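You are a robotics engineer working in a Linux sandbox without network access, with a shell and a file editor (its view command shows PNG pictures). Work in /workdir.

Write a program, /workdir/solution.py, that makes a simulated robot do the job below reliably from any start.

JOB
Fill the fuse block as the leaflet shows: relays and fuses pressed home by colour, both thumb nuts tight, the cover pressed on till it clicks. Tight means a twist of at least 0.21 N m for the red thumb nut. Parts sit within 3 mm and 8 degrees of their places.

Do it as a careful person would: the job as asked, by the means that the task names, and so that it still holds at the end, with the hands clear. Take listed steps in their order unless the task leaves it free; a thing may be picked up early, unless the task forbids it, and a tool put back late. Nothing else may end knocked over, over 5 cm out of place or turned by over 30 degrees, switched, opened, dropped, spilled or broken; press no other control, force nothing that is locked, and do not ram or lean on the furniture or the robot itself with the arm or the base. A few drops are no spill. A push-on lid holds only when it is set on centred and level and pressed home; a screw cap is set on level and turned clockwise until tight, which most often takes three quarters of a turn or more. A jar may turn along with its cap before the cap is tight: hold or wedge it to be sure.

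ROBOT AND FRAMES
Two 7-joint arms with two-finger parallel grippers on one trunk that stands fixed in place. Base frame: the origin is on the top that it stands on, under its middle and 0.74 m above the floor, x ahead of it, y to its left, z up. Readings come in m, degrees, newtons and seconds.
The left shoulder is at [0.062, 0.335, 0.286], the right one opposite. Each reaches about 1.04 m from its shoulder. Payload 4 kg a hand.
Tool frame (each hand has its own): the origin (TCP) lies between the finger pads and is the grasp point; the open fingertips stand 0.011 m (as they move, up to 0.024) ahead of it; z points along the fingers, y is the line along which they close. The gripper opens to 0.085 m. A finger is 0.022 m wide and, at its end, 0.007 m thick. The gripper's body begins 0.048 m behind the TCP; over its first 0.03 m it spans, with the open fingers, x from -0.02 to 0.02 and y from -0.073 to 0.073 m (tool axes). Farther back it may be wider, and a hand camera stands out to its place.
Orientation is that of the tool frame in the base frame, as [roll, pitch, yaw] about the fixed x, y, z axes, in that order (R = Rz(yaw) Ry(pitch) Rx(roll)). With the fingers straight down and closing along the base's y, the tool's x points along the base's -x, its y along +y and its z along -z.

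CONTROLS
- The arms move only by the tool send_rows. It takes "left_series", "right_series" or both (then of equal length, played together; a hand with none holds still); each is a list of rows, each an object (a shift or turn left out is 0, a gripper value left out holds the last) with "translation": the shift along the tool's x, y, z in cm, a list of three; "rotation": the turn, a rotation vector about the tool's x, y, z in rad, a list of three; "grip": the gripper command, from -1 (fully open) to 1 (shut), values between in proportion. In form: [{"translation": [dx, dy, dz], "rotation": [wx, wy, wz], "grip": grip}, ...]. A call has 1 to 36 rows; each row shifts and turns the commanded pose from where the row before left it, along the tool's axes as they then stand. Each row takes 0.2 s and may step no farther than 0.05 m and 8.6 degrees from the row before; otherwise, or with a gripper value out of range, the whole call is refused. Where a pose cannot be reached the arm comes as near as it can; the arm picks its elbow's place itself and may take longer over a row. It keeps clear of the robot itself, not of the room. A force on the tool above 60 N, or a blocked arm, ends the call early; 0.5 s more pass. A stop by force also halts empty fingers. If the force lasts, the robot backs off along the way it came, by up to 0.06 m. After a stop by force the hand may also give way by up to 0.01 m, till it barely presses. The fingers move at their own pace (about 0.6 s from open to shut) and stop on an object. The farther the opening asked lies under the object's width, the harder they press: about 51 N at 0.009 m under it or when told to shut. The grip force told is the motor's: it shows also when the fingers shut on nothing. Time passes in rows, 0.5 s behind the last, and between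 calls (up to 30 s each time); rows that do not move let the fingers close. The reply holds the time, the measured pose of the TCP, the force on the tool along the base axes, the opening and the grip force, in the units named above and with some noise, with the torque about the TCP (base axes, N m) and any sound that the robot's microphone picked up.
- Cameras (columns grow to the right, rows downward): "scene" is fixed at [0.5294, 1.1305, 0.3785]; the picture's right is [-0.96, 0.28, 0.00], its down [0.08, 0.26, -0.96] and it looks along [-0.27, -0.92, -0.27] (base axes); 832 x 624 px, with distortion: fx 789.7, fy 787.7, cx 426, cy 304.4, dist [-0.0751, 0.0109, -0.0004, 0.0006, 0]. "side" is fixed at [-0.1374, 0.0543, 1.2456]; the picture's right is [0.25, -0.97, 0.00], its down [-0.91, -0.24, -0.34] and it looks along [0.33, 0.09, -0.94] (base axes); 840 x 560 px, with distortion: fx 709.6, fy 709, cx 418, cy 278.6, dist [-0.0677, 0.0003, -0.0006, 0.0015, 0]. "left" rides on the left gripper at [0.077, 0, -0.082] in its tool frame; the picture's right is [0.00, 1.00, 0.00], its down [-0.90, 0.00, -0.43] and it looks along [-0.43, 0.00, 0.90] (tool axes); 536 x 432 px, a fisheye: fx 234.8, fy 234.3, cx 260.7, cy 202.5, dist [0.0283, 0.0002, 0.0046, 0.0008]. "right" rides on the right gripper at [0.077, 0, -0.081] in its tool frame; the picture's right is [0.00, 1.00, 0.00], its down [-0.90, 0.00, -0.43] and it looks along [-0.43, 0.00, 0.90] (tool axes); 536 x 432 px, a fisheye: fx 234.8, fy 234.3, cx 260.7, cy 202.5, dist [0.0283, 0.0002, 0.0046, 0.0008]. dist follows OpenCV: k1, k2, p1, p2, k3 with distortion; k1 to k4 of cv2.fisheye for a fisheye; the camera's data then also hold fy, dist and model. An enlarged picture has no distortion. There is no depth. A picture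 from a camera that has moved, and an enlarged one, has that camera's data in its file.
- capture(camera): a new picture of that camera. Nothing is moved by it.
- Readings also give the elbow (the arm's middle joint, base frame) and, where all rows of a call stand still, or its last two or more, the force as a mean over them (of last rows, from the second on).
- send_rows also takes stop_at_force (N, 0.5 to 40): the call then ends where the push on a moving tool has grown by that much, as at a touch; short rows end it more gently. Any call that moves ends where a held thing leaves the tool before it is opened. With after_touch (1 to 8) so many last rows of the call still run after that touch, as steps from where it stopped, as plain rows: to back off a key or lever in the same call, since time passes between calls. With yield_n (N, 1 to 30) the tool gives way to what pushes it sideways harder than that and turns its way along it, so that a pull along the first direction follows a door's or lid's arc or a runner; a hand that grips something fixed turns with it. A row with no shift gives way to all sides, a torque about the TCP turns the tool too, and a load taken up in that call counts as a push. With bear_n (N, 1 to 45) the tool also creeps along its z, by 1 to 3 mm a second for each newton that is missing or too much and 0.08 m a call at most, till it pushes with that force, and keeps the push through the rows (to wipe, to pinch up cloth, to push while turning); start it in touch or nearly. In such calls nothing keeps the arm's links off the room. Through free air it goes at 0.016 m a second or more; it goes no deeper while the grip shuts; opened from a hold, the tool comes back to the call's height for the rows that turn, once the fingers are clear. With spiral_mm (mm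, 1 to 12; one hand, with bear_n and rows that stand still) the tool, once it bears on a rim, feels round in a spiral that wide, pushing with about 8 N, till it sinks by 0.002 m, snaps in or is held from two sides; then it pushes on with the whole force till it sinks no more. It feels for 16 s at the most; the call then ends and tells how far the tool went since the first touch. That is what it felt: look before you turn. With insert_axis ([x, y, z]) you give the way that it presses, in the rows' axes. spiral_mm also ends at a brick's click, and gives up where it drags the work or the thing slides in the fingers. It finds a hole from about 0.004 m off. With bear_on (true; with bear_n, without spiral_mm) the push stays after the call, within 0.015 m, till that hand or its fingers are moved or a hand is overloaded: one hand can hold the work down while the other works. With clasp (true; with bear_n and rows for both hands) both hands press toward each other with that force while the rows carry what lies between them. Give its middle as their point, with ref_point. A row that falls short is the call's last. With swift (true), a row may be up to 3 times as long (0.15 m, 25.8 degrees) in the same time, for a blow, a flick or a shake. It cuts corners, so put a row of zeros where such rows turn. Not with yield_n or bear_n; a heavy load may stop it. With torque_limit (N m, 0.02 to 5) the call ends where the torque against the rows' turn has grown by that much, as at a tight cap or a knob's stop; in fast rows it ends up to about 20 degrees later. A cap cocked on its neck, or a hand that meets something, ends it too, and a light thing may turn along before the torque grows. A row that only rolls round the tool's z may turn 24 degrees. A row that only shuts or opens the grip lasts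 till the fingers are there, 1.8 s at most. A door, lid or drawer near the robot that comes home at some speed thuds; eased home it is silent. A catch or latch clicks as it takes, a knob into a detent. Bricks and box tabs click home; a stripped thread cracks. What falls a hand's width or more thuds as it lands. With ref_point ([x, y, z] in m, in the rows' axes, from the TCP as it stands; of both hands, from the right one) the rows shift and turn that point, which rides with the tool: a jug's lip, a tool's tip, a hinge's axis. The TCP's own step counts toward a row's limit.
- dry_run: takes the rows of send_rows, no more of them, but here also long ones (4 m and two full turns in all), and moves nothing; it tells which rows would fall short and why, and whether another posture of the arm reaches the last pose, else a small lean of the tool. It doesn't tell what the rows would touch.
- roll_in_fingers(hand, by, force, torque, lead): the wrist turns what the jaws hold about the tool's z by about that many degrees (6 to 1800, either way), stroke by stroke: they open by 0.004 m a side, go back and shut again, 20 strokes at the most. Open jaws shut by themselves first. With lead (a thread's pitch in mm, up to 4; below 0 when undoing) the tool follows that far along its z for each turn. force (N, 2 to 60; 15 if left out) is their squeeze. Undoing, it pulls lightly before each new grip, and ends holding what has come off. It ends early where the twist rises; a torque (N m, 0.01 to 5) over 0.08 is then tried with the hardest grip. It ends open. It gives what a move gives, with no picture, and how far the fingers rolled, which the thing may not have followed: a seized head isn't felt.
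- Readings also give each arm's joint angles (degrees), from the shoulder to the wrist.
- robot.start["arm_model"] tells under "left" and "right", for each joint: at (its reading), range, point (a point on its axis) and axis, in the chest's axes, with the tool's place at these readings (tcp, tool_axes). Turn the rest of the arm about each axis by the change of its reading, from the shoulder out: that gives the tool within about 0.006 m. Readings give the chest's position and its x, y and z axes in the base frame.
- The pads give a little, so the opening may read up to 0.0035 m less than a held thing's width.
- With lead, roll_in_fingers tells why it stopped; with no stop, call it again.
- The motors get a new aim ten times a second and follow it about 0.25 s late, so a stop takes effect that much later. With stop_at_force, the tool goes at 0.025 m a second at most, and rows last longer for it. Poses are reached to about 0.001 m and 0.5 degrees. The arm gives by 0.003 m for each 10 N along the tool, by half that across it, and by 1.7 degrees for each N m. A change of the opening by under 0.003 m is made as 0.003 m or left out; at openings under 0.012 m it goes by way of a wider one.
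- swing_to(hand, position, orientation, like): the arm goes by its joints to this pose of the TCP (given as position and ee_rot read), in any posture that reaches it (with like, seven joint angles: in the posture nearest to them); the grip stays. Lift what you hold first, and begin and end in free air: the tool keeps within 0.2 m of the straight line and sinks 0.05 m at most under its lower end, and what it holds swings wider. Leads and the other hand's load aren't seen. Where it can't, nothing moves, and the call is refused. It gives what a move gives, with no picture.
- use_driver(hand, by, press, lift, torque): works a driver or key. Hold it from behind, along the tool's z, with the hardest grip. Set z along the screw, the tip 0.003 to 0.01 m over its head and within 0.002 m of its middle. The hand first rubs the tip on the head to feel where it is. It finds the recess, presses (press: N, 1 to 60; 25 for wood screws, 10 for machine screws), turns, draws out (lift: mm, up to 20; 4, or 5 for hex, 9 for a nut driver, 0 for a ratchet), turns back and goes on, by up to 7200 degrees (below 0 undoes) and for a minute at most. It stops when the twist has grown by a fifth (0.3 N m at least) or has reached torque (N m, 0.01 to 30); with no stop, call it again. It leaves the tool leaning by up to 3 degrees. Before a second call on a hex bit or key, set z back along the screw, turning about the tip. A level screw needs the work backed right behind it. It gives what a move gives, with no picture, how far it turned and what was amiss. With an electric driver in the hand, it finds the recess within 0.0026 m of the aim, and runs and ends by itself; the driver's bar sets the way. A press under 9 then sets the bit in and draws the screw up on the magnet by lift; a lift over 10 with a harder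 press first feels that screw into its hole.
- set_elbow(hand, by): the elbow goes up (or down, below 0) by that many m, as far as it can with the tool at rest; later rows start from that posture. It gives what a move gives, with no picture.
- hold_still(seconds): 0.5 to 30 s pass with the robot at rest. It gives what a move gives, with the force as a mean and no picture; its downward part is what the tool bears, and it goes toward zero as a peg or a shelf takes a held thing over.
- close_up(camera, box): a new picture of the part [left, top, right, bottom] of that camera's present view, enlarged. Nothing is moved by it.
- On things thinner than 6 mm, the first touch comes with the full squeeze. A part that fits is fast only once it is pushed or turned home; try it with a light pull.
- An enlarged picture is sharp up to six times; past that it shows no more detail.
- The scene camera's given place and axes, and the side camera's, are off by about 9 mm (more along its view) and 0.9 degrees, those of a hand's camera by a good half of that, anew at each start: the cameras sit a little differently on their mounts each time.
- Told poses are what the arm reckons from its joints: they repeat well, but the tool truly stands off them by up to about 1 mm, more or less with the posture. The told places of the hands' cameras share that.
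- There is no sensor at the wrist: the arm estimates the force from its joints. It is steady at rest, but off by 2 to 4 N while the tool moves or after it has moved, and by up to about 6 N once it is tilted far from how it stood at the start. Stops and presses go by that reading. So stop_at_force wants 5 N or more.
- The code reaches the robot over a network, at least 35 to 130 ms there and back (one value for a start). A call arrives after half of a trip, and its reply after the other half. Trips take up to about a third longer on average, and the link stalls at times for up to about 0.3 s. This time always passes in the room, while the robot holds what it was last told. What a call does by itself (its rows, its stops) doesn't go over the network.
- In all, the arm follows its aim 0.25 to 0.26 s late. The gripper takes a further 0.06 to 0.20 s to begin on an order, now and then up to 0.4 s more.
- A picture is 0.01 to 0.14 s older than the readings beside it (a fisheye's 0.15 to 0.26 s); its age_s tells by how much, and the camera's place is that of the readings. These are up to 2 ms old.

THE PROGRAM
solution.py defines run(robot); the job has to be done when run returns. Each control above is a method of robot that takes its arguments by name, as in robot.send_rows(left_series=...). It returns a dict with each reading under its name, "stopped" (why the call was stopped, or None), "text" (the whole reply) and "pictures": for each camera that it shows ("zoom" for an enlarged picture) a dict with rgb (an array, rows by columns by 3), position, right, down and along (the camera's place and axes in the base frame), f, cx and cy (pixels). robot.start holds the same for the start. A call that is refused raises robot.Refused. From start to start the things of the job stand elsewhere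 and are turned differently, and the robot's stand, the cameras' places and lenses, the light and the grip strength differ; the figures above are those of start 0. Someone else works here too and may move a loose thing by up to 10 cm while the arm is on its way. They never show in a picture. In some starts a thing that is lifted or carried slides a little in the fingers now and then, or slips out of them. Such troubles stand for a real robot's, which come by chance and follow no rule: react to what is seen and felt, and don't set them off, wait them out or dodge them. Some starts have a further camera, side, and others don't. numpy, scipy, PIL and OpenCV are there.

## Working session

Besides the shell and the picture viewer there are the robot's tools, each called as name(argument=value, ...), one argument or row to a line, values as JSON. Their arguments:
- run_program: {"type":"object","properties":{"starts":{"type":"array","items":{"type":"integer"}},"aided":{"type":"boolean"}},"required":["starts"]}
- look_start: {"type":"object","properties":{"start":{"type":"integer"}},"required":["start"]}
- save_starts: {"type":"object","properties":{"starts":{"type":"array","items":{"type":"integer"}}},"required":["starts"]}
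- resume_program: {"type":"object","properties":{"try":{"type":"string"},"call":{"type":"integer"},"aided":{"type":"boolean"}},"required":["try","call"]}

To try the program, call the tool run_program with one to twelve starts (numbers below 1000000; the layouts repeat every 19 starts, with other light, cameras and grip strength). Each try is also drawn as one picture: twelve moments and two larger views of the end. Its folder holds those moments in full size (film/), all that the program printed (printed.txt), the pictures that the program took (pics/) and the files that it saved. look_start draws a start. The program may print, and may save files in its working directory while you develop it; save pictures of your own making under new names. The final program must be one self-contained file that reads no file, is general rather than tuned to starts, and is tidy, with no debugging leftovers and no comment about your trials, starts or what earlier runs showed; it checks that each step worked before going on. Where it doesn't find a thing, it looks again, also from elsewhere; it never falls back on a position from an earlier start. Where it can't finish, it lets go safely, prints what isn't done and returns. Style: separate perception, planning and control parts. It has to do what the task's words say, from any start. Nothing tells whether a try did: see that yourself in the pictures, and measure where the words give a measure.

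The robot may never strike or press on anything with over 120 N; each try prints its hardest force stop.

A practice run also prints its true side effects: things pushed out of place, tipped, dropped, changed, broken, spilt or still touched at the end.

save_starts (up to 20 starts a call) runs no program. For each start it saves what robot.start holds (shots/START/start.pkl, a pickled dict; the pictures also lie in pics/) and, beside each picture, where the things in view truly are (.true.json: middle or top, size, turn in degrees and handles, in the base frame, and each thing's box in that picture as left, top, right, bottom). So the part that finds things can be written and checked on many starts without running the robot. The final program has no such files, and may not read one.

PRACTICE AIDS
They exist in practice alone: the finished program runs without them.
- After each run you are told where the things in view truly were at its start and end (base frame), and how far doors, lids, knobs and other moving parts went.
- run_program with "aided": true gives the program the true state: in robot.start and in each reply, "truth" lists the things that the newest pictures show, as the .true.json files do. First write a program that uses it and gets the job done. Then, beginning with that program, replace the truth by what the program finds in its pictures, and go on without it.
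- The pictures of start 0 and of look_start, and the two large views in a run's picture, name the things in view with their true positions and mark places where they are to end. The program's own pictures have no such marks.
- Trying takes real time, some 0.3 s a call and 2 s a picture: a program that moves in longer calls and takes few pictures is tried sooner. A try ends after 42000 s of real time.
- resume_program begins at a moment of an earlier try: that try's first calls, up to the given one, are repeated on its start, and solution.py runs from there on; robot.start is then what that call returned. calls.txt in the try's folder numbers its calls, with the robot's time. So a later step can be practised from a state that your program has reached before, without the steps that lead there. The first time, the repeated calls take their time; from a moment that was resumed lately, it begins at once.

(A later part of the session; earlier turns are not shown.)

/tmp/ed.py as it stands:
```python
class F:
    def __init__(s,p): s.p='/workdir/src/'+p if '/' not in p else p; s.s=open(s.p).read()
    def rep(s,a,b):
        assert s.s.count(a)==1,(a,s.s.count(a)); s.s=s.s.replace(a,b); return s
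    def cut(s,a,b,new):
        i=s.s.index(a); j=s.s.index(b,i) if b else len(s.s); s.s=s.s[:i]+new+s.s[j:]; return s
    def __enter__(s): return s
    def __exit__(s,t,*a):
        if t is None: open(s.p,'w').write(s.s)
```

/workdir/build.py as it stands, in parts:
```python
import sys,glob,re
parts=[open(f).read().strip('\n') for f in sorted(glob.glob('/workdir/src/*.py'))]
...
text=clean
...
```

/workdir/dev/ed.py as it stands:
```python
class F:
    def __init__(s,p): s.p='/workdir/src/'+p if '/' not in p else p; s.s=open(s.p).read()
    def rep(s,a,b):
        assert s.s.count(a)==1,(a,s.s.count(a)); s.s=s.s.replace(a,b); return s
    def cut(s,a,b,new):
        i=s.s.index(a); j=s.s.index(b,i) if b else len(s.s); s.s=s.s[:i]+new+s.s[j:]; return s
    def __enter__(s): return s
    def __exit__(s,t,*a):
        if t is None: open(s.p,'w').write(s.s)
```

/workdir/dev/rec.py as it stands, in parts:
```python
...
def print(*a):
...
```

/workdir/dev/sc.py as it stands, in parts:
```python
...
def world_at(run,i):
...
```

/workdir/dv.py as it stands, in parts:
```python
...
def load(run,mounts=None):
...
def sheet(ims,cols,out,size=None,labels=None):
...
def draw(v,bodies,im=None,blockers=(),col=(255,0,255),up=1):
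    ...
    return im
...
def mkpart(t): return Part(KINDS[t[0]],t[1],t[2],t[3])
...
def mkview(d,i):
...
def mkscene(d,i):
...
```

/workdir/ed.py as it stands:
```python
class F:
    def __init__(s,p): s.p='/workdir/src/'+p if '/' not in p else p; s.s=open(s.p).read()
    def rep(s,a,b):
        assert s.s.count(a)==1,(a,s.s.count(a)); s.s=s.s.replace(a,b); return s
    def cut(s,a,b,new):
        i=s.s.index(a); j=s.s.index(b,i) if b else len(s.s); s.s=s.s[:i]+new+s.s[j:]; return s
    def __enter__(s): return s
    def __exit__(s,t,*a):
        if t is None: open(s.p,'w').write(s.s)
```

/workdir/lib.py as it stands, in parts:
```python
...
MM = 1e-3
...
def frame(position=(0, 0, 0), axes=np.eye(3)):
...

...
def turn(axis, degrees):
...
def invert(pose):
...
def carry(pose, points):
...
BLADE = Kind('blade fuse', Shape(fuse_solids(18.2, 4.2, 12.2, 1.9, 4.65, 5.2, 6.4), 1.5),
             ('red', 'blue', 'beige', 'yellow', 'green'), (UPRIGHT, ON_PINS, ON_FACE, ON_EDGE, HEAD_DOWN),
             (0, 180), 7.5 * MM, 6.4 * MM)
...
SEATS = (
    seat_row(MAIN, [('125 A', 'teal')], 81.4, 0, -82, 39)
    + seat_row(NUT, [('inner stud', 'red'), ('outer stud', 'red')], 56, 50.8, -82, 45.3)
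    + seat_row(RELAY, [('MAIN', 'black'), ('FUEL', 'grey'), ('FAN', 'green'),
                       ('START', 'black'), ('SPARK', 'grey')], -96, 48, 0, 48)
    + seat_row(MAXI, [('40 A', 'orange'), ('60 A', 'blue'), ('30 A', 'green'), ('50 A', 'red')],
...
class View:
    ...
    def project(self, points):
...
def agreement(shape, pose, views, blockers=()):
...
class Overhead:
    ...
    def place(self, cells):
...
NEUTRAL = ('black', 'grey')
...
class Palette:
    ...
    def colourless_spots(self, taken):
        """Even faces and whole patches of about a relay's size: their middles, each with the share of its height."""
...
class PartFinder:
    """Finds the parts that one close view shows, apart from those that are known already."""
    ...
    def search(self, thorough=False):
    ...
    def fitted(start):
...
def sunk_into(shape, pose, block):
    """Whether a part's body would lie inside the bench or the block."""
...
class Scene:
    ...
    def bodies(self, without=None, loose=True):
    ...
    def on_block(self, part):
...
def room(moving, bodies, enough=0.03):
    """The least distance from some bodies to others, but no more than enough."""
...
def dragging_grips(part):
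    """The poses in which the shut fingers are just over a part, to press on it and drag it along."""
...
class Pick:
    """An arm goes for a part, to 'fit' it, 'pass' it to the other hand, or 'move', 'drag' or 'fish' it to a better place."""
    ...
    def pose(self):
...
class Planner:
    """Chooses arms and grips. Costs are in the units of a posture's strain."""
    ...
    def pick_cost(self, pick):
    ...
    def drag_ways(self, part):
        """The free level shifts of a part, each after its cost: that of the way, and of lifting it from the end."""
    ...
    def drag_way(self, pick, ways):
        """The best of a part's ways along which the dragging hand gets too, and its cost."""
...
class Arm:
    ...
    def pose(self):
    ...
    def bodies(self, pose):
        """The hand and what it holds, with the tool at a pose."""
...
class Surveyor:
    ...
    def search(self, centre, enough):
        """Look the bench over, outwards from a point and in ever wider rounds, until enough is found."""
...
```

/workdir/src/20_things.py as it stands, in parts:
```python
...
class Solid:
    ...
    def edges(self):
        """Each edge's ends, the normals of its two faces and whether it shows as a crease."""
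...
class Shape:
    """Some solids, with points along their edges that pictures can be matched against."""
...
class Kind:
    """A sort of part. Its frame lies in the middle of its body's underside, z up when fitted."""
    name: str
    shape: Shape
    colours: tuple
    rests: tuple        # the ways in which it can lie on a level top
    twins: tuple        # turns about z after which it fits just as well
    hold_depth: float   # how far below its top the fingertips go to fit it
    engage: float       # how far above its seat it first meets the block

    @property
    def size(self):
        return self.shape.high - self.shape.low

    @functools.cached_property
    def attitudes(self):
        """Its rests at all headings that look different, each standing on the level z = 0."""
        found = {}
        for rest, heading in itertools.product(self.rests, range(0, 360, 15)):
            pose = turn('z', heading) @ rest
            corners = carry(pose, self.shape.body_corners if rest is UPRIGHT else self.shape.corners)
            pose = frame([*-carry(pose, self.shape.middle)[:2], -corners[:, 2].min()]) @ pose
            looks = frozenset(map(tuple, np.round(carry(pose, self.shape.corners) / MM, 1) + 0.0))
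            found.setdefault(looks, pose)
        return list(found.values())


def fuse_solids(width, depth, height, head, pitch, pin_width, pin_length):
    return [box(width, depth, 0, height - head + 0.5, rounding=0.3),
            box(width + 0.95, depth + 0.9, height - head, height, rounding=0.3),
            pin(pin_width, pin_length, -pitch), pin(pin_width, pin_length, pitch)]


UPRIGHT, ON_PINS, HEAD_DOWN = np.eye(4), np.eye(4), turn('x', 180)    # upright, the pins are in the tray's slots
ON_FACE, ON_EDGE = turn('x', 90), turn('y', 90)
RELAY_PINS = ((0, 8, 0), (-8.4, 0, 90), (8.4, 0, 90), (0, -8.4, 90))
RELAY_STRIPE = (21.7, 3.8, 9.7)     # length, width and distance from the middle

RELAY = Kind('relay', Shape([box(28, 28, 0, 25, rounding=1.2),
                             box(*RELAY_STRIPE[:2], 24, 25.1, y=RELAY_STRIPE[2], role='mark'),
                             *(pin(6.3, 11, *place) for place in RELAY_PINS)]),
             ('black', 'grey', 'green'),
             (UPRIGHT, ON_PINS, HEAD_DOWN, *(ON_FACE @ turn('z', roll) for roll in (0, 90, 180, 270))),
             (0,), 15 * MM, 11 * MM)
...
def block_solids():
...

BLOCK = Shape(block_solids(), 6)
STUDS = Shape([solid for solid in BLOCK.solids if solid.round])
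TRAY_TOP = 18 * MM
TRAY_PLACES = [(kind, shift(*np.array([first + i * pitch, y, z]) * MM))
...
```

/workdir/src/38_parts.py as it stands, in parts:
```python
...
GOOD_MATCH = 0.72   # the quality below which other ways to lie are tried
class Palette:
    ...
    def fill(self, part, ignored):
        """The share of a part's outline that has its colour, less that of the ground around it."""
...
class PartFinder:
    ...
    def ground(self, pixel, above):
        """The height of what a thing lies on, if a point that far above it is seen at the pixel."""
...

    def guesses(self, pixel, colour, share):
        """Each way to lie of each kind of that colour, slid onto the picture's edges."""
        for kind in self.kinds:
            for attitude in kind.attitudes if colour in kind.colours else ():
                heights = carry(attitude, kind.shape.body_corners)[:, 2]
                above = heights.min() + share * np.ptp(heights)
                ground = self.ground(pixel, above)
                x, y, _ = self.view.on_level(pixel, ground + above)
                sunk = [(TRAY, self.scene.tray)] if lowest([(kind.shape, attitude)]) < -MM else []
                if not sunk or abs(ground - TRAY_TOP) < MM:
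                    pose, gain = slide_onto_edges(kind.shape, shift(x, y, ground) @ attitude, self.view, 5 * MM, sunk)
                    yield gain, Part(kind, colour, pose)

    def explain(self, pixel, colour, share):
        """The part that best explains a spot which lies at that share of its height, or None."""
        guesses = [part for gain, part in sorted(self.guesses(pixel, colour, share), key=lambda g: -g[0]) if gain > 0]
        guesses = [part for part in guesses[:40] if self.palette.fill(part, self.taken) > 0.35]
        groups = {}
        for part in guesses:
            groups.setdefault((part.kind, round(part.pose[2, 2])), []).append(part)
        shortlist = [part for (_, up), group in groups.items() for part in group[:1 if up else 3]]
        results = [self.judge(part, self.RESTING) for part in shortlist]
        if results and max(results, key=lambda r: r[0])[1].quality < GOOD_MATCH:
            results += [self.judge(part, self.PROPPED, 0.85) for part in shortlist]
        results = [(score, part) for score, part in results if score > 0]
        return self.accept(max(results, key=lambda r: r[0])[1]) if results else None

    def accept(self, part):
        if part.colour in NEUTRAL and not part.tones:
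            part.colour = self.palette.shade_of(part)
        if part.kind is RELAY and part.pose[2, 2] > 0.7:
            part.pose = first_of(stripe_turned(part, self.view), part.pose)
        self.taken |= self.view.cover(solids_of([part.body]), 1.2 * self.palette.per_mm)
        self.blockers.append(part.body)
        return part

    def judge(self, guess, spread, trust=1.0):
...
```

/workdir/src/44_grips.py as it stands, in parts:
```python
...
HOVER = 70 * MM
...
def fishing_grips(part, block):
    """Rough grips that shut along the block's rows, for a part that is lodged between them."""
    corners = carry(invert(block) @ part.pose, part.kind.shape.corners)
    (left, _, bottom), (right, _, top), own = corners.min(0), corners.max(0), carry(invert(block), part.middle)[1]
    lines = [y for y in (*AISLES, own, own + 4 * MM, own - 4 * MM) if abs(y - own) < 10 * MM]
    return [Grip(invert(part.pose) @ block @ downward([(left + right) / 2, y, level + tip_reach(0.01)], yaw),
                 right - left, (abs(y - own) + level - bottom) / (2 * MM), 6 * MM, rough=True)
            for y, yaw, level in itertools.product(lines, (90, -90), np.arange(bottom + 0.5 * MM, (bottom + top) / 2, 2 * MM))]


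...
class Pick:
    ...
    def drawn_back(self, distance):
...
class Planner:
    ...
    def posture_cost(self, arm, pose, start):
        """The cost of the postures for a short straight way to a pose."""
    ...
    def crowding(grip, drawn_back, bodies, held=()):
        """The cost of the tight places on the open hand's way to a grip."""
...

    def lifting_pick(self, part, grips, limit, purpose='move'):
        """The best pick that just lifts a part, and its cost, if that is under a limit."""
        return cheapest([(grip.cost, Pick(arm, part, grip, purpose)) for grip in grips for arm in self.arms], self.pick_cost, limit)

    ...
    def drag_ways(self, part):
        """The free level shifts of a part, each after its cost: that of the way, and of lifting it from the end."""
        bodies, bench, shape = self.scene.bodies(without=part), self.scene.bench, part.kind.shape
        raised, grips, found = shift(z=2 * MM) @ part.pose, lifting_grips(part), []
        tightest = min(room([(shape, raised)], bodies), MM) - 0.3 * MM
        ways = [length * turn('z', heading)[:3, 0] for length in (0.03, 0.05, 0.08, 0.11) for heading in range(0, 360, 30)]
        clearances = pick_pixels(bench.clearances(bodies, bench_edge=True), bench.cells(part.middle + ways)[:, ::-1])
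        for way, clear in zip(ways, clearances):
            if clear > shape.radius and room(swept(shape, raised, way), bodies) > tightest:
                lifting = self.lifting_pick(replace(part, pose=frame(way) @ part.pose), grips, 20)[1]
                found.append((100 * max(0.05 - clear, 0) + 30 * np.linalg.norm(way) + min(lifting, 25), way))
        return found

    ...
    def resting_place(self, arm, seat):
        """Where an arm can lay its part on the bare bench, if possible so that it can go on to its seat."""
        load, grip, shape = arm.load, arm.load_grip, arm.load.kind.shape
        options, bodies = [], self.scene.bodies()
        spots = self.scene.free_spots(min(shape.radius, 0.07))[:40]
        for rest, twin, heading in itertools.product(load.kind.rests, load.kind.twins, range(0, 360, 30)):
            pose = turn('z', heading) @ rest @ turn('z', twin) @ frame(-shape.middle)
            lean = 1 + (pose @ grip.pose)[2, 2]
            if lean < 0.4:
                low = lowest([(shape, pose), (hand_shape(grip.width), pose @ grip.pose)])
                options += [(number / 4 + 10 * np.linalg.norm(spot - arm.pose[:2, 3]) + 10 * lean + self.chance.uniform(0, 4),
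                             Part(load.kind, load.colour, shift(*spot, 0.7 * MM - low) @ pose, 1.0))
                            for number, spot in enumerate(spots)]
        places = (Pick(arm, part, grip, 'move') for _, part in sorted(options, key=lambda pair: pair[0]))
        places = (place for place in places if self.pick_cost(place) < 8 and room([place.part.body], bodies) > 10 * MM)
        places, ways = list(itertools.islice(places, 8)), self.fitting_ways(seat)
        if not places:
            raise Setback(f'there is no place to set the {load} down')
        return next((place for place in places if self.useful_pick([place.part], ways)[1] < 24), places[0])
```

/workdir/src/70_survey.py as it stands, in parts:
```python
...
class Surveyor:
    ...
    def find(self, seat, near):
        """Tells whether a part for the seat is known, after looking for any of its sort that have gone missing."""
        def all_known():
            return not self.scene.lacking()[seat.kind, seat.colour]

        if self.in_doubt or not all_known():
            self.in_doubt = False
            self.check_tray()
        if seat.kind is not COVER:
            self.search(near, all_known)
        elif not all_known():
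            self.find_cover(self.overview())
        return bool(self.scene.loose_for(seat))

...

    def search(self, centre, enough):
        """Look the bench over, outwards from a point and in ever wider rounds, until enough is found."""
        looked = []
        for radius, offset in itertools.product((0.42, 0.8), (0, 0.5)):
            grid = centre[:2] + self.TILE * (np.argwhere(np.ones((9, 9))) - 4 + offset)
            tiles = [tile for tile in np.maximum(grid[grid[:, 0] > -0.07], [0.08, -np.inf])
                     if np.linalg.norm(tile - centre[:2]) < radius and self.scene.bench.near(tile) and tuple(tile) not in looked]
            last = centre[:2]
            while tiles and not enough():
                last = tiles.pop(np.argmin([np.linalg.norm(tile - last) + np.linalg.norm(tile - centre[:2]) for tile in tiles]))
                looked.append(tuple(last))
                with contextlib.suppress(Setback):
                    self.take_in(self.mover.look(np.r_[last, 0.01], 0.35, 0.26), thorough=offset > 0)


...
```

View /tmp/v.png

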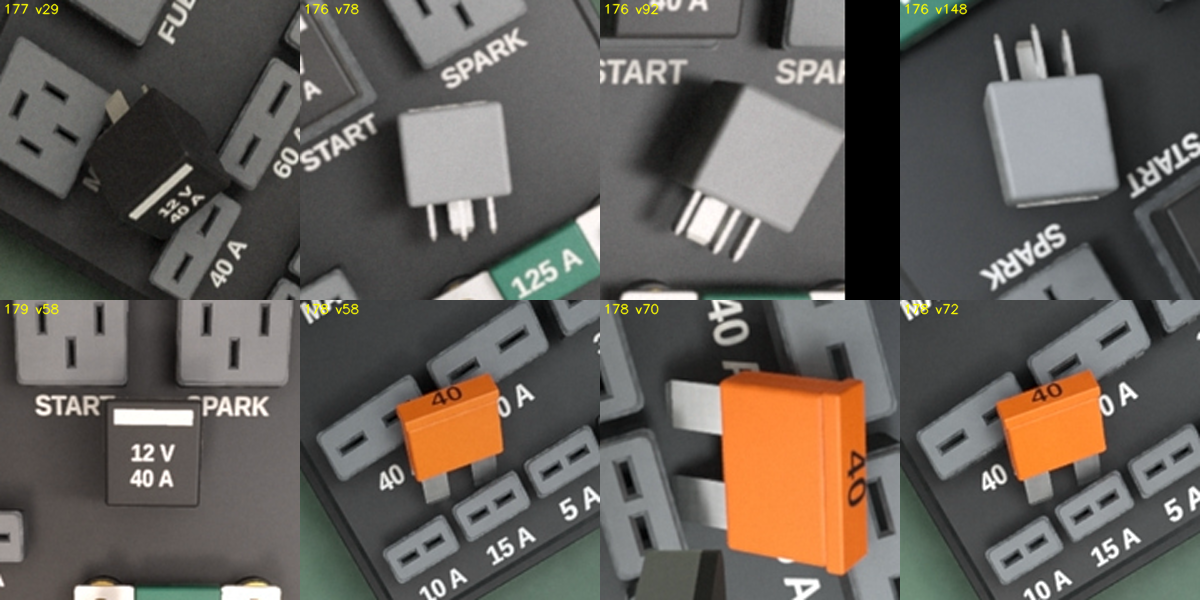

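```bash
cd /workdir && ./lg 050_start175 150 'press |snapshot|no place|held|lowered|line_up|look_at|measure_load' | awk -F'[# ]' '$2>1224 && $2<1330' | cut -c1-140; cat > /tmp/a.py <<'E'
from dv import *
ims=[];lab=[]
for run,ids in (('050_start175',(283,286,287,288,338)),('050_start174',(154,155)),('050_start176',(349,350,290)),('050_start175',(206,207))):
    d=pickle.load(open(glob.glob(f'runs/{run}*/rec.pkl')[0],'rb'))
    for i in ids:
        v=mkview(d,i); st=d['views'][i+1]['state']; size=320
        im=cv2.resize(v.rgb,None,fx=size/536,fy=size/536,interpolation=cv2.INTER_AREA)
        ims.append(draw(v,[mkpart(p).body for p in st['loose']],im=im,up=size/536)); lab.append(f'{run[-3:]} v{i}')
sheet(ims,4,'/tmp/v.png',labels=lab)
E
./py /tmp/a.py
```

```text
#1225 t2403 v282 pick_for == blue blade fuse (15 A): right fish at [0.328 0.314 0.037] q0.90 up -0.00 lean 0 gripcost 0.3 cpu 8.2
#1230 t2423 v283 PRINT blue blade fuse (15 A): the part is not where it seemed to be
#1233 t2427 v284 pick_for == blue blade fuse (15 A): right fish at [0.328 0.314 0.037] q0.85 up -0.01 lean 0 gripcost 0.3 cpu 8.3
#1242 t2455 v286 shut right w 0.0 for 24.3
#1244 t2458 v286 PRINT blue blade fuse (15 A): the right hand did not get hold of the blue blade fuse
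#1250 t2466 v288 pick_for == blue blade fuse (15 A): right fish at [0.328 0.298 0.037] q0.90 up -0.01 lean 0 gripcost 0.3 cpu 7.2
#1260 t2489 v290 shut right w 0.0 for 23.5
#1262 t2492 v290 PRINT blue blade fuse (15 A): the right hand did not get hold of the blue blade fuse
#1268 t2500 v292 pick_for == blue blade fuse (15 A): right fish at [0.329 0.297 0.037] q0.88 up -0.00 lean 0 gripcost 0.3 cpu 6.9
#1278 t2530 v294 shut right w 0.0 for 23.1
#1280 t2533 v294 PRINT blue blade fuse (15 A): the right hand did not get hold of the blue blade fuse
#1286 t2540 v296 pick_for == blue blade fuse (15 A): right fish at [0.329 0.297 0.037] q0.87 up -0.00 lean 0 gripcost 2.3 cpu 6.6
#1296 t2562 v298 shut right w 0.0 for 19.8
#1298 t2565 v298 PRINT blue blade fuse (15 A): the right hand did not get hold of the blue blade fuse
#1301 t2569 v299 pick_for == beige blade fuse (5 A): right fit at [ 0.268 -0.113  0.024] q0.82 up 1.00 lean 0 gripcost 0.3 
#1310 t2584 v301 shut right w 5.3 for 5.1
#1320 t2600 v302 felt (0, 0) sunk 2.0 [-0.2 -0.2  4.8]
#1324 t2606 v302     send_rows right F [-1.2, -0.6, 26.9] w 0.0053 heard: snap
#1329 t2612 v303 pick_for == yellow blade fuse (20 A): right fit at [0.268 0.002 0.024] q0.92 up 1.00 lean 0 gripcost 0.3 
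```

View /tmp/v.png

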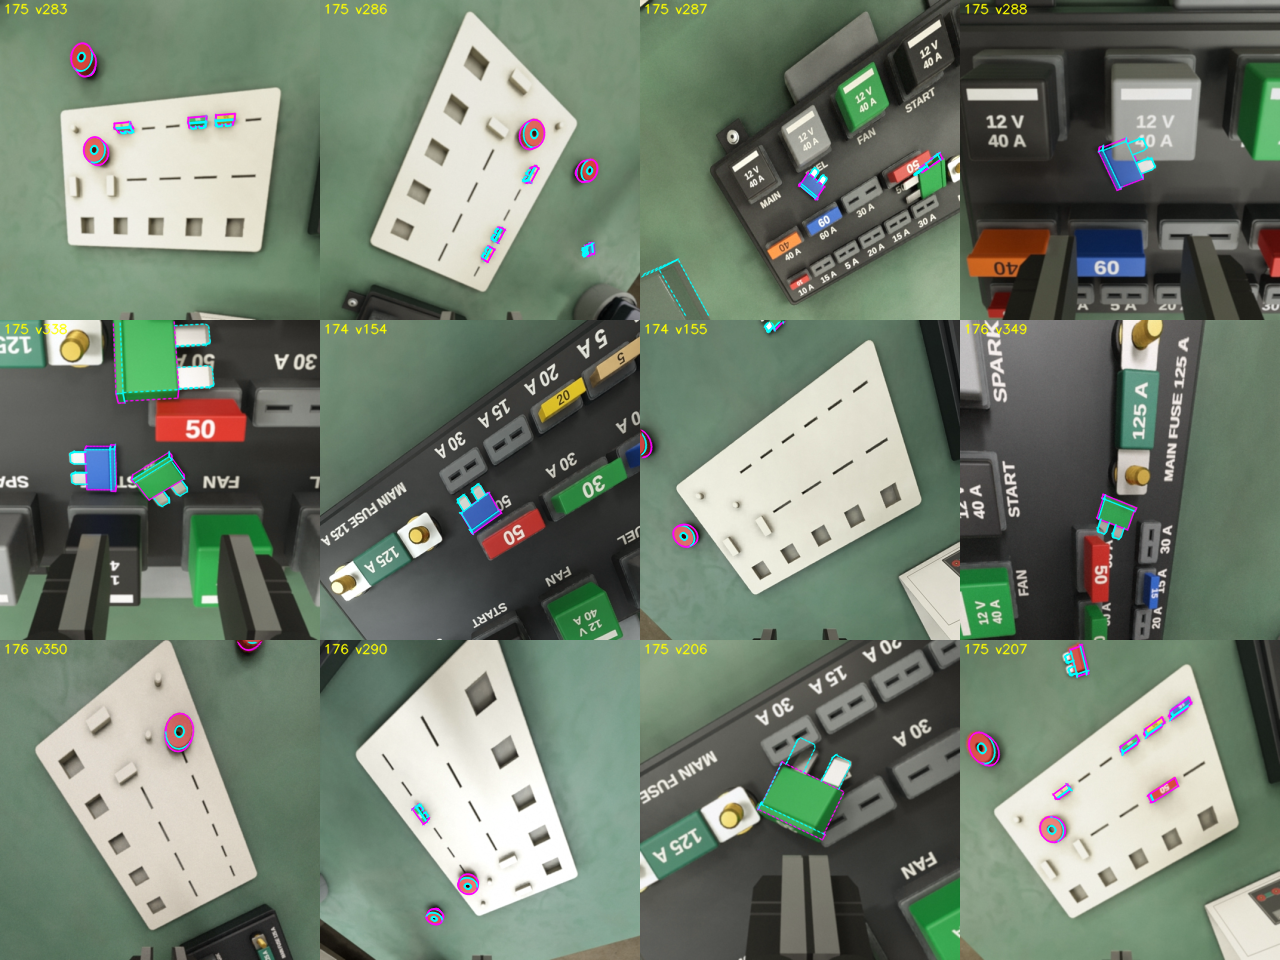

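```bash
cd /workdir && cat > /tmp/a.py <<'E'
from dev.sc import *
import time
for run,i,col in (('050_start175',282,'blue'),('050_start175',338,'green'),('050_start174',155,'blue'),('050_start176',350,'green')):
    L,R,sc,d=world_at(run,i); P=Planner((L,R),sc)
    part=[p for p in sc.loose if p.kind is BLADE and p.colour==col and sc.on_block(p)][0]
    loc=invert(sc.block)@part.pose
    print(run,i,(carry(invert(sc.block),part.middle)/MM).round(1),loc[:3,2].round(2))
    ways=P.drag_ways(part); print([(round(c,1),(w/MM).round().tolist()) for c,w in ways])
    ok=[(g,a) for g in dragging_grips(part) for a in (L,R) if P.pick_cost(Pick(a,part,g,'drag'))<np.inf]
    print(len(ok),'drag picks', [P.drag_way(Pick(a,part,g,'drag'),ways)[1] for g,a in ok][:10])
E
./py /tmp/a.py; sed -n 1,137p src/34_overview.py | grep -n "def clearances" -A22
```

```text
050_start175 282 [-74.7 -29.7  36.6] [-0.84 -0.54 -0.  ]
[(np.float64(11.4), [0.0, 80.0, 0.0]), (np.float64(10.2), [0.0, 110.0, 0.0])]
54 drag picks [np.float64(11.633271915499328), inf, np.float64(11.955845647959773), inf, inf, inf, inf, np.float64(11.898625427437516), inf, inf]
050_start175 338 [ 26.8 -24.3  37.3] [ 0.56 -0.83  0.03]
[]
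16 drag picks [inf, inf, inf, inf, inf, inf, inf, inf, inf, inf]
050_start174 155 [ 23.  -74.5  35.8] [-0.05  1.   -0.08]
[]
0 drag picks []
050_start176 350 [ 36.7 -76.7  35.2] [ 0.94 -0.33 -0.03]
[]
0 drag picks []
57:    def clearances(self, bodies, bench_edge=False):
58-        """For each cell, how far it is from the nearest body as seen from above, or else from the bench's edge."""
59-        covered = np.uint8(~self.bench & bench_edge)
60-        for shape, pose in bodies:
61-            outline = cv2.convexHull(np.int32(self.cells(carry(pose, shape.corners))[:, ::-1]))
62-            cv2.fillConvexPoly(covered, outline, 1)
63-        return cv2.distanceTransform(1 - covered, cv2.DIST_L2, 3) * self.STEP
64-
65-    def matches(self, image, layers, count=3, headings=range(0, 360, 3)):
66-        """The level poses on the open bench at which a pattern fits the image best, with their scores.
67-
68-        The pattern is painted in layers; each is a weight for the image's mean over it and
69-        a list of rectangles (width, depth, x, y in mm).
70-        """
71-        reach = max(np.hypot(w / 2 + abs(x), d / 2 + abs(y)) for _, layer in layers for w, d, x, y in layer)
72-        half = int(reach * MM / self.STEP)
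73-        offsets = np.stack(np.mgrid[-half:half + 1, -half:half + 1], -1) * self.STEP / MM
74-        best, turned = np.zeros(image.shape), np.zeros(image.shape)
75-        for heading in headings:
76-            local, painted = offsets @ turn('z', heading)[:2, :2], np.full(offsets.shape[:2], -1)
77-            for number, (_, layer) in enumerate(layers):
78-                for width, depth, x, y in layer:
79-                    painted[(np.abs(local[..., 0] - x) <= width / 2) & (np.abs(local[..., 1] - y) <= depth / 2)] = number
```

```bash
cd /workdir && python build.py >/dev/null && cat > /tmp/a.py <<'E'
from dv import *
import time
cases=(('050_start177',[29]),('050_start176',[78,92,148,155]),('050_start179',[58]),('050_start178',[58,70,72]),('041_start136',[41,203]),('050_start175',[77,205,206]))
for run,ids in cases:
    d=pickle.load(open(glob.glob(f'runs/{run}*/rec.pkl')[0],'rb'))
    for i in ids:
        v=mkview(d,i); sc=mkscene(d,i); sc.loose=[p for p in sc.loose if not sc.on_block(p)]; t=time.time()
        f=PartFinder(v,sc,[*sc.loose,*sc.fitted.values()]).search(True)
        print(run,i,d['views'][i]['tag'],[(str(p),(p.middle/MM).round().tolist(),round(p.pose[2,2],2),round(p.quality,2)) for p in f],'%.1f'%(time.time()-t))
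E
./py /tmp/a.py; cat src/32_fit.py
```

```text
050_start177 29 search [] 9.1
050_start176 78 search [('grey relay', [320.0, 165.0, 48.0], np.float64(-0.0), np.float64(0.84))] 8.1
050_start176 92 search [] 7.6
050_start176 148 search [('grey relay', [319.0, 165.0, 48.0], np.float64(0.01), np.float64(0.88))] 10.7
050_start176 155 search [('grey relay', [320.0, 165.0, 48.0], np.float64(-0.01), np.float64(0.86))] 6.0
050_start179 58 search [('black relay', [324.0, 168.0, 46.0], np.float64(-1.0), np.float64(0.7))] 10.3
050_start178 58 search [] 7.6
050_start178 70 approach [] 6.7
050_start178 72 search [('orange maxi fuse', [282.0, 325.0, 57.0], np.float64(1.0), np.float64(0.6))] 7.4
041_start136 41 search [] 11.1
041_start136 203 approach [('green maxi fuse', [333.0, 267.0, 38.0], np.float64(0.03), np.float64(0.94))] 9.5
050_start175 77 search [('black relay', [313.0, 191.0, 45.0], np.float64(-0.01), np.float64(0.73))] 13.2
050_start175 205 search [('green maxi fuse', [285.0, 209.0, 38.0], np.float64(0.0), np.float64(0.64))] 14.4
050_start175 206 approach [('green maxi fuse', [286.0, 209.0, 38.0], np.float64(0.0), np.float64(0.68))] 7.4
# ======================================================================================
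# Perception: fitting a shape to the edges in pictures
# ======================================================================================

def hidden(points, eye, bodies, grown=0.0):
    """Which of the points the bodies, pairs of shape and pose, keep from the eye."""
    result = np.zeros(len(points), bool)
    if not len(points):
        return result
    centre = points.mean(0)
    spread, way = np.linalg.norm(points - centre, axis=1).max(), unit(eye - centre)
    for shape, pose in bodies:
        if np.linalg.norm(np.cross(carry(pose, shape.middle) - centre, way)) < spread + shape.radius:
            back = invert(pose)
            enter, leave = shape.crossings(carry(back, points), carry(back, eye), grown)
            result |= ((enter < leave) & (leave > 0) & (leave < 1)).any(0)
    return result


class Outline:
    """The points of a placed shape's edges that a view should show."""

    def __init__(self, shape, pose, view, blockers=()):
        eye = carry(invert(pose), view.eye)
        sight = unit(eye - shape.cores)
        first, second = (shape.firsts * sight).sum(1) > 0, (shape.seconds * sight).sum(1) > 0
        keep = np.flatnonzero((first != second) | (first & shape.creased))
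        rim, owners = (first != second)[keep], shape.owners[keep]
        bisectors = unit(shape.firsts[keep] + shape.seconds[keep])
        across = np.cross(shape.tangents[keep], sight[keep])
        lengths = shape.lengths[keep] * np.linalg.norm(across, axis=1)
        across = unit(across) * np.where((across * bisectors).sum(1) < 0, -1, 1)[:, None]
        points = shape.cores[keep] + shape.roundings[keep, None] * np.where(rim[:, None], across, bisectors)
        enter, leave = shape.crossings(points, eye)
        others = (enter < leave) & (owners != np.arange(len(enter))[:, None])
        on_body = shape.is_body[owners] & (owners >= 0)
        rim &= ~(others & (shape.is_body[:, None] == on_body)).any(0)
        points, across = carry(pose, points), across @ pose[:3, :3].T
        pixels = view.project(points)
        unhidden = ~(others & (leave > 0)).any(0)
        seen = unhidden & view.holds(pixels, 3)
        seen[seen] = ~hidden(points[seen] + 0.5 * MM * unit(view.eye - points[seen]), view.eye, blockers)
        self.in_sight = lengths[seen & on_body].sum() / max(lengths[unhidden & on_body].sum(), 1e-9)
        self.view, self.points, self.across, self.pixels = view, points[seen], across[seen], pixels[seen]
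        self.body_rim = (rim & on_body)[seen]
        self.weights = (lengths * np.where(rim, 1.0, 0.5))[seen] / MM
        step = view.project(self.points + self.across * 0.1 * MM) - self.pixels
        self.normals, self.scales = unit(step), np.linalg.norm(step, axis=1) / (0.1 * MM)

    def strength(self, offsets, blur=0.0):
        """How clearly (0 to 1) an edge runs the right way, at pixel offsets from the points."""
        xx, xy, yy = np.moveaxis(pick_pixels(self.view.edge_map(blur), self.pixels[:, None] + offsets), -1, 0)
        x, y = self.normals.T[..., None]
        contrast = np.sqrt(np.maximum((xx - yy) * (x * x - y * y) + 4 * xy * x * y, 0))
        return contrast / (contrast + 0.04)

    def match(self, reach):
        """How far outside each point the picture's edge lies, and how clear that edge is."""
        span = max(reach * np.median(self.scales), 1.5)
        steps = np.arange(-np.ceil(1.5 * span) - 1, np.ceil(1.5 * span) + 2)
        profile = self.strength(self.normals[:, None] * steps[:, None])
        before, here, after = profile[:, :-2], profile[:, 1:-1], profile[:, 2:]
        peaks = here * (here >= before) * (here >= after)
        best = np.argmax(peaks * np.exp(-0.5 * (steps[1:-1] / span) ** 2), axis=1)
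        before, here, after, peaks = (a[np.arange(len(best)), best] for a in (before, here, after, peaks))
        fraction = np.clip(0.5 * (after - before) / np.maximum(2 * here - before - after, 1e-6), -0.5, 0.5)
        return (steps[1:-1][best] + fraction) / self.scales, peaks

    def support(self):
        """For each point, 0 to 1: the picture has a clear edge right there."""
        offsets, clarity = self.match(0.6 * MM)
        tolerance = np.where(self.body_rim, 0.3, 0.45) * MM + 0.6 / self.scales
        return np.clip(clarity / 0.6, 0, 1) * np.exp(-0.5 * (offsets / tolerance) ** 2)


def fit_pose(shape, pose, views, spread, blockers=(), axes=np.eye(3), reaches=(3, 2, 1.2, 0.7, 0.5)):
    """Move a shape onto the edges that the views show.

    spread: how far it may be off, in mm along and in degrees about the given axes.
    """
    pivot = frame(carry(pose, shape.middle), axes)
    prior = 1 / np.r_[np.array(spread[:3]) * MM, np.radians(spread[3:])] ** 2
    motion, now = np.zeros(6), pose
    for reach in np.array(reaches) * MM:
        slopes, offsets, weights = [np.zeros((0, 6))], [[]], [[]]
        for view in views:
            outline = Outline(shape, now, view, [*blockers, *view.hands])
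            if len(outline.points):
                offset, clarity = outline.match(reach)
                lever = np.cross(outline.points - carry(now, shape.middle), outline.across)
                slopes.append(np.c_[outline.across @ axes, lever @ axes])
                offsets.append(offset)
                weights.append(outline.weights * clarity ** 2 / (0.4 * MM + 1.5 / outline.scales) ** 2)
        slopes, offsets, weights = map(np.concatenate, (slopes, offsets, weights))
        step = np.zeros(6)
        for _ in range(5):
            trust = weights / (1 + ((slopes @ step - offsets) / (0.4 * reach)) ** 2)
            step = np.linalg.solve(slopes.T * trust @ slopes + np.diag(prior),
                                   slopes.T @ (trust * offsets) - prior * motion)
        motion = motion + step
        now = pivot @ twist(motion) @ invert(pivot) @ pose
    return now


@dataclass
class Agreement:
    """How well a placed shape agrees with some views."""
    quality: float    # the share of its visible edges that the pictures show, its outline counting double
    gain: float       # mm of edges that are there, less those that are not
    in_sight: float   # the share of its body's edges that the best view can see


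def agreement(shape, pose, views, blockers=()):
    shown = expected = gain = in_sight = 0.0
    for view in views:
        outline = Outline(shape, pose, view, [*blockers, *view.hands])
        if len(outline.points):
            support = outline.support()
            shown += outline.weights @ support
            expected += outline.weights.sum()
            gain += outline.weights @ (support - np.where(outline.body_rim, 0.35, 0.45))
            in_sight = max(in_sight, outline.in_sight)
    return Agreement(shown / max(expected, 1.0), gain, in_sight)


def best_of(shape, poses, views, blockers=()):
    """The pose that agrees best with some views, and its quality. The first one has a small lead."""
    matches = [agreement(shape, pose, views, blockers) for pose in poses]
    best = np.argmax([match.gain + 0.04 * abs(match.gain) * (match is matches[0]) for match in matches])
    return poses[best], matches[best].quality


def slide_onto_edges(shape, pose, view, reach, blockers=()):
    """The best level shift of a shape within some reach, and what it gains."""
    outline = Outline(shape, pose, view, blockers)
    if len(outline.points) < 5:
        return pose, -np.inf
    middle = carry(pose, shape.middle)
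    grid = np.linspace(-reach, reach, 13)
    shifts = np.array([(x, y, 0) for x in grid for y in grid])
    blur = max(1, round(0.4 * (grid[1] - grid[0]) * view.scale(middle)))
    gains = outline.weights @ (outline.strength(view.project(middle + shifts) - view.project(middle), blur) - 0.3)
    return frame(shifts[gains.argmax()]) @ pose, gains.max()
```

```bash
cd /workdir && cp -r src bak/src_050 && ./py - <<'E'
from ed import F
with F('20_things.py') as f:
    f.cut('''    @functools.cached_property
    def attitudes(self):''','''def fuse_solids(''','''    @functools.cached_property
    def attitudes(self):
        return self.turned_about(self.rests)

    @functools.cached_property
    def leanings(self):
        """The attitudes half way between upright or head down and lying, as against a socket."""
        rolls = (0, 90, 180, 270) if self is RELAY else (0,)
        return self.turned_about([turn('x', tilt) @ turn('z', roll) for tilt in (45, 135) for roll in rolls])

    def turned_about(self, rests):
        """Some ways to lie at all headings that look different, each standing on the level z = 0."""
        found = {}
        for rest, heading in itertools.product(rests, range(0, 360, 15)):
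            pose = turn('z', heading) @ rest
            corners = carry(pose, self.shape.body_corners if rest is UPRIGHT else self.shape.corners)
            pose = frame([*-carry(pose, self.shape.middle)[:2], -corners[:, 2].min()]) @ pose
            looks = frozenset(map(tuple, np.round(carry(pose, self.shape.corners) / MM, 1) + 0.0))
            found.setdefault(looks, pose)
        return list(found.values())


''')
    f.rep('''BLOCK = Shape(block_solids(), 6)
''','''BLOCK = Shape(block_solids(), 6)
DECK = BLOCK.solids[0].rings[1][0, 2]   # the height of the block's top between the sockets
''')
with F('38_parts.py') as f:
    f.rep('''    def guesses(self, pixel, colour, share):
        """Each way to lie of each kind of that colour, slid onto the picture's edges."""
        for kind in self.kinds:
            for attitude in kind.attitudes if colour in kind.colours else ():
''','''    def guesses(self, pixel, colour, share, leaning):
        """Each way to lie or to lean of each kind of that colour, slid onto the picture's edges."""
        for kind in (kind for kind in self.kinds if colour in kind.colours):
            for attitude in kind.leanings if leaning else kind.attitudes:
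''')
    f.cut('''    def explain(self, pixel, colour, share):''','''    def accept(self, part):''','''    def shortlist(self, pixel, colour, share, leaning=False):
        """The best few guesses for a spot, with some of each kind and each way up."""
        guesses = [part for gain, part in sorted(self.guesses(pixel, colour, share, leaning), key=lambda g: -g[0]) if gain > 0]
        groups = {}
        for part in guesses[:40]:
            if self.palette.fill(part, self.taken) > 0.35:
                groups.setdefault((part.kind, round(part.pose[2, 2])), []).append(part)
        return [part for (_, up), group in groups.items() for part in group[:1 if up and not leaning else 3]]

    def explain(self, pixel, colour, share):
        """The part that best explains a spot which lies at that share of its height, or None."""
        shortlist = self.shortlist(pixel, colour, share)
        results = [self.judge(part, self.RESTING) for part in shortlist]
        if not results or max(results, key=lambda r: r[0])[1].quality < GOOD_MATCH:
            if self.ground(pixel, 10 * MM) == DECK:
                shortlist += self.shortlist(pixel, colour, share, leaning=True)
            results += [self.judge(part, self.PROPPED, 0.85) for part in shortlist]
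        results = [(score, part) for score, part in results if score > 0]
        return self.accept(max(results, key=lambda r: r[0])[1]) if results else None

''')
E
python build.py && ./py /tmp/a.py
```

```text
2742 lines
050_start177 29 search [] 16.4
050_start176 78 search [('grey relay', [320.0, 165.0, 48.0], np.float64(-0.0), np.float64(0.84))] 13.2
050_start176 92 search [] 14.1
050_start176 148 search [('grey relay', [319.0, 165.0, 48.0], np.float64(0.01), np.float64(0.88))] 17.1
050_start176 155 search [('grey relay', [320.0, 165.0, 48.0], np.float64(-0.01), np.float64(0.86))] 12.2
050_start179 58 search [('black relay', [324.0, 168.0, 46.0], np.float64(-1.0), np.float64(0.7))] 17.8
050_start178 58 search [('orange maxi fuse', [288.0, 323.0, 50.0], np.float64(0.64), np.float64(0.85))] 13.8
050_start178 70 approach [('orange maxi fuse', [289.0, 322.0, 49.0], np.float64(0.63), np.float64(0.9))] 12.6
050_start178 72 search [('orange maxi fuse', [288.0, 322.0, 50.0], np.float64(0.63), np.float64(0.89))] 13.8
041_start136 41 search [('grey relay', [320.0, 304.0, 52.0], np.float64(-0.69), np.float64(0.74))] 19.2
041_start136 203 approach [('green maxi fuse', [333.0, 267.0, 38.0], np.float64(0.03), np.float64(0.94))] 16.4
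050_start175 77 search [('black relay', [313.0, 191.0, 45.0], np.float64(-0.01), np.float64(0.73))] 23.4
050_start175 205 search [('green maxi fuse', [285.0, 209.0, 38.0], np.float64(0.0), np.float64(0.64))] 26.4
050_start175 206 approach [('green maxi fuse', [286.0, 209.0, 38.0], np.float64(0.0), np.float64(0.68))] 12.9
```

```bash
cd /workdir && cat > /tmp/b.py <<'E'
from dv import *
ims=[]
for run,i,pt in (('050_start177',29,(0.276,0.277,0.053)),('050_start179',58,(0.325,0.168,0.055)),('050_start175',206,(0.285,0.209,0.045))):
    d=pickle.load(open(glob.glob(f'runs/{run}*/rec.pkl')[0],'rb'))
    v=mkview(d,i); sc=mkscene(d,i); sc.loose=[p for p in sc.loose if not sc.on_block(p)]
    F=PartFinder(v,sc,[*sc.loose,*sc.fitted.values()]); u=v.project(np.array(pt))
    im=v.rgb.copy()
    for px,sh in F.palette.colourless_spots(F.taken): cv2.circle(im,tuple(int(a) for a in px),4,(255,0,0) if sh==1 else (0,0,255),-1)
    col='grey' if 'start175' not in run else 'green'
    res=[]
    for lean in (False,True):
        for p in F.shortlist(u,col,0.5,lean):
            for sp in (F.RESTING,F.PROPPED):
                s,q=F.judge(p,sp); m=agreement(q.kind.shape,q.pose,[v],F.blockers); res.append((m.gain,s,q,F.palette.fill(q,F.taken),sunk_into(q.kind.shape,q.pose,sc.block),m.in_sight))
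    res.sort(key=lambda r:-r[0])
    for g,s,q,fl,sk,ins in res[:4]: print(run,'gain %.0f score %.0f q %.2f fill %.2f'%(g,s,q.quality,fl),sk,round(ins,2),q,(q.middle/MM).round(),q.pose[2,:3].round(2))
    ims.append(draw(v,[res[0][2].body] if res else [],im=im))
sheet(ims,3,'/tmp/v.png',size=420)
E
./py /tmp/b.py
```

```text
050_start177 gain 42 score 0 q 0.59 fill 0.95 False 1.0 grey relay [272. 281.  55.] [ 0.19 -0.76  0.62]
050_start177 gain 28 score 0 q 0.52 fill 0.82 False 1.0 grey relay [275. 277.  53.] [-0.7   0.   -0.71]
050_start177 gain 28 score 0 q 0.54 fill 0.76 False 1.0 grey relay [279. 283.  49.] [ 0.05  0.99 -0.09]
050_start177 gain 27 score 0 q 0.51 fill 0.81 False 1.0 grey relay [275. 277.  51.] [-0.7   0.01 -0.72]
050_start179 gain 64 score 46 q 0.79 fill 0.71 False 1.0 grey relay [323. 167.  53.] [-0.02 -0.04  1.  ]
050_start179 gain 53 score 0 q 0.65 fill 0.76 False 1.0 grey relay [325. 172.  55.] [-0.67  0.09  0.73]
050_start179 gain 50 score 0 q 0.69 fill 0.68 False 1.0 grey relay [324. 167.  46.] [-0.  0. -1.]
050_start179 gain 44 score 0 q 0.62 fill 0.72 True 1.0 grey relay [324. 170.  45.] [-0.01  0.18 -0.98]
050_start175 gain 47 score 44 q 0.70 fill 0.93 False 0.84 green maxi fuse [286. 209.  38.] [-0.02  1.    0.02]
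050_start175 gain 43 score 40 q 0.70 fill 0.93 False 0.82 green maxi fuse [286. 209.  38.] [-0.    1.    0.01]
050_start175 gain 26 score 0 q 0.56 fill 0.74 True 0.8 green relay [285. 213.  43.] [ 0.02  0.08 -1.  ]
050_start175 gain 23 score 0 q 0.53 fill 0.95 False 0.98 green maxi fuse [286. 210.  51.] [0.   0.72 0.69]
```

View /tmp/v.png

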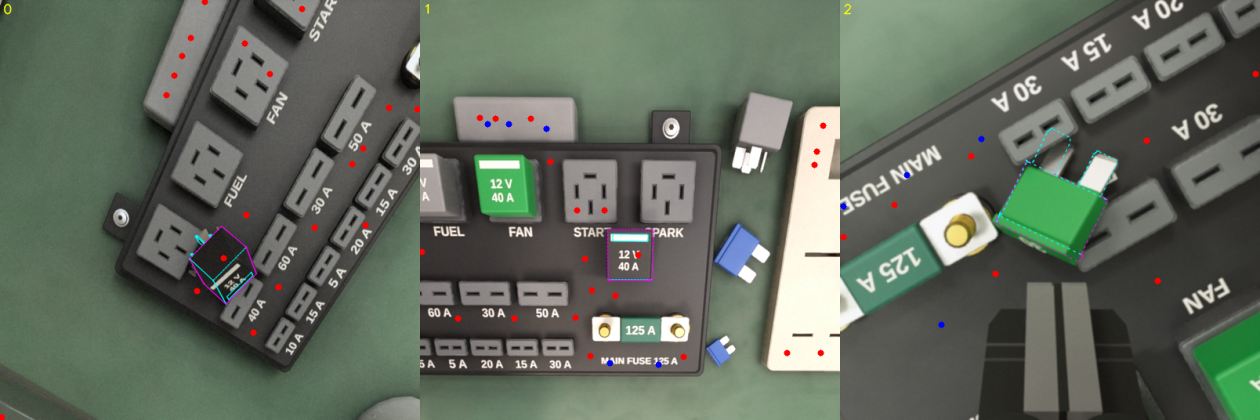

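```bash
cd /workdir && ./py - <<'E'
from ed import F
with F('70_survey.py') as f:
    f.rep('''            self.search(near, all_known)
''','''            self.search(near, all_known, thorough=seat.colour in NEUTRAL)
''')
    f.rep('''    def search(self, centre, enough):
        """Look the bench over, outwards from a point and in ever wider rounds, until enough is found."""
''','''    def search(self, centre, enough, thorough=False):
        """Look the bench over, outwards from a point and in ever wider rounds, until enough is found.

        A thorough search minds black and grey things on the block from the first round on.
        """
''')
    f.rep('thorough=offset > 0)','thorough=thorough or offset > 0)')
with F('44_grips.py') as f:
    f.rep('''    corners = carry(invert(block) @ part.pose, part.kind.shape.corners)
''','''    local = invert(block) @ part.pose
    corners, pins_ahead = carry(local, part.kind.shape.corners), abs(local[0, 2])
''')
    f.rep('(abs(y - own) + level - bottom) / (2 * MM), 6 * MM','(abs(y - own) + level - bottom) / (2 * MM) + 25 * pins_ahead ** 2, 6 * MM')
    f.rep('for length in (0.03, 0.05, 0.08, 0.11)','for length in (0.03, 0.05, 0.08, 0.11, 0.16)')
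    f.rep('''        places = (place for place in places if self.pick_cost(place) < 8 and room([place.part.body], bodies) > 10 * MM)
''','''        places = (place for place in places if room([place.part.body], bodies) > 10 * MM and self.placing_cost(place) < 8)
''')
    f.rep('''    def lifting_pick(self''','''    def placing_cost(self, place):
        cost = self.posture_cost(place.arm, place.pose, place.drawn_back(HOVER))
        return cost if cost == np.inf else cost + self.crowding(place.grip, place.drawn_back, self.scene.bodies())

    def lifting_pick(self''')
E
python build.py; cat > /tmp/c.py <<'E'
from dev.sc import *
import time
for run,seat in (('050_start177',5),('050_start178',10),('050_start179',10),('050_start181',17)):
    L,R,sc,d=world_at(run,-1)
    e=d['end']; sc.loose=[mkpart(p) for p in e['loose']]
    for a in (L,R):
        if a.side in e['loads']:
            a.load,a.load_width=mkpart(e['loads'][a.side][0]),e['loads'][a.side][1]; t=time.time()
            try: p=Planner((L,R),sc).resting_place(a,SEATS[seat]); print(run,a.side,p.part.middle,p.pose[2,2],p.pose[2,3],'%.1f'%(time.time()-t))
            except Setback as s: print(run,s)
# cover, all layouts
for run in sorted(glob.glob('runs/048_start*'))+sorted(glob.glob('runs/038_start*')):
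    run=run[5:]; d=pickle.load(open(f'runs/{run}/rec.pkl','rb'))
    ids=[i for i,v in enumerate(d['views']) if any(l[0][0]=='cover' for l in v['state']['loads'].values())]
    del d
    if not ids: continue
    L,R,sc,d=world_at(run,ids[-1]); a=L if L.load else R; t=time.time()
    try: p=Planner((L,R),sc).resting_place(a,SEATS[18]); print(run,int(run[-3:])%19,a.side,p.part.middle,'%.1f'%(time.time()-t))
    except Setback as s: print(run,int(run[-3:])%19,s)
E
./py /tmp/c.py
```

```text
2750 lines
050_start177 right [ 0.45 -0.11  0.01] -0.9690892678198635 0.043385815314921125 1.9
050_start178 right [0.18 0.01 0.01] -0.8189737705559046 0.027157747805740567 2.0
050_start179 left [0.18 0.01 0.01] -0.9999722197401111 0.029082674830934376 1.9
050_start181 right [0.21 0.07 0.  ] -0.9999999920644663 0.026023737012950424 2.0
048_start162 10 left [ 0.15 -0.11  0.07] 1.8
048_start163 11 left [ 0.15 -0.11  0.07] 1.9
048_start164 12 left [ 0.09 -0.14  0.07] 1.9
048_start165 13 right [0.3  0.19 0.07] 1.6
048_start166 14 left [ 0.51 -0.14  0.07] 1.7
048_start167 15 right [0.3  0.1  0.07] 1.6
048_start168 16 left [ 0.15 -0.11  0.07] 1.8
048_start169 17 left [ 0.51 -0.08  0.07] 1.6
048_start170 18 left [ 0.51 -0.14  0.07] 1.6
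048_start171 0 left [ 0.09 -0.17  0.07] 1.7
048_start172 1 left [0.12 0.13 0.07] 1.8
048_start173 2 left [ 0.15 -0.11  0.07] 1.7
038_start120 6 left [ 0.51 -0.17  0.07] 1.9
038_start122 8 left [ 0.51 -0.08  0.07] 1.7
038_start123 9 left [ 0.42 -0.02  0.07] 1.3
038_start124 10 left [ 0.15 -0.11  0.07] 1.8
038_start126 12 left [ 0.09 -0.14  0.07] 1.8
038_start127 13 right [0.3  0.19 0.07] 1.6
038_start130 16 left [ 0.15 -0.11  0.07] 1.9
038_start132 18 left [ 0.51 -0.11  0.07] 1.7
038_start133 0 left [ 0.09 -0.17  0.07] 1.8
038_start137 4 left [ 0.51 -0.17  0.07] 1.8
038_start138 5 left [ 0.51 -0.08  0.07] 2.0
```

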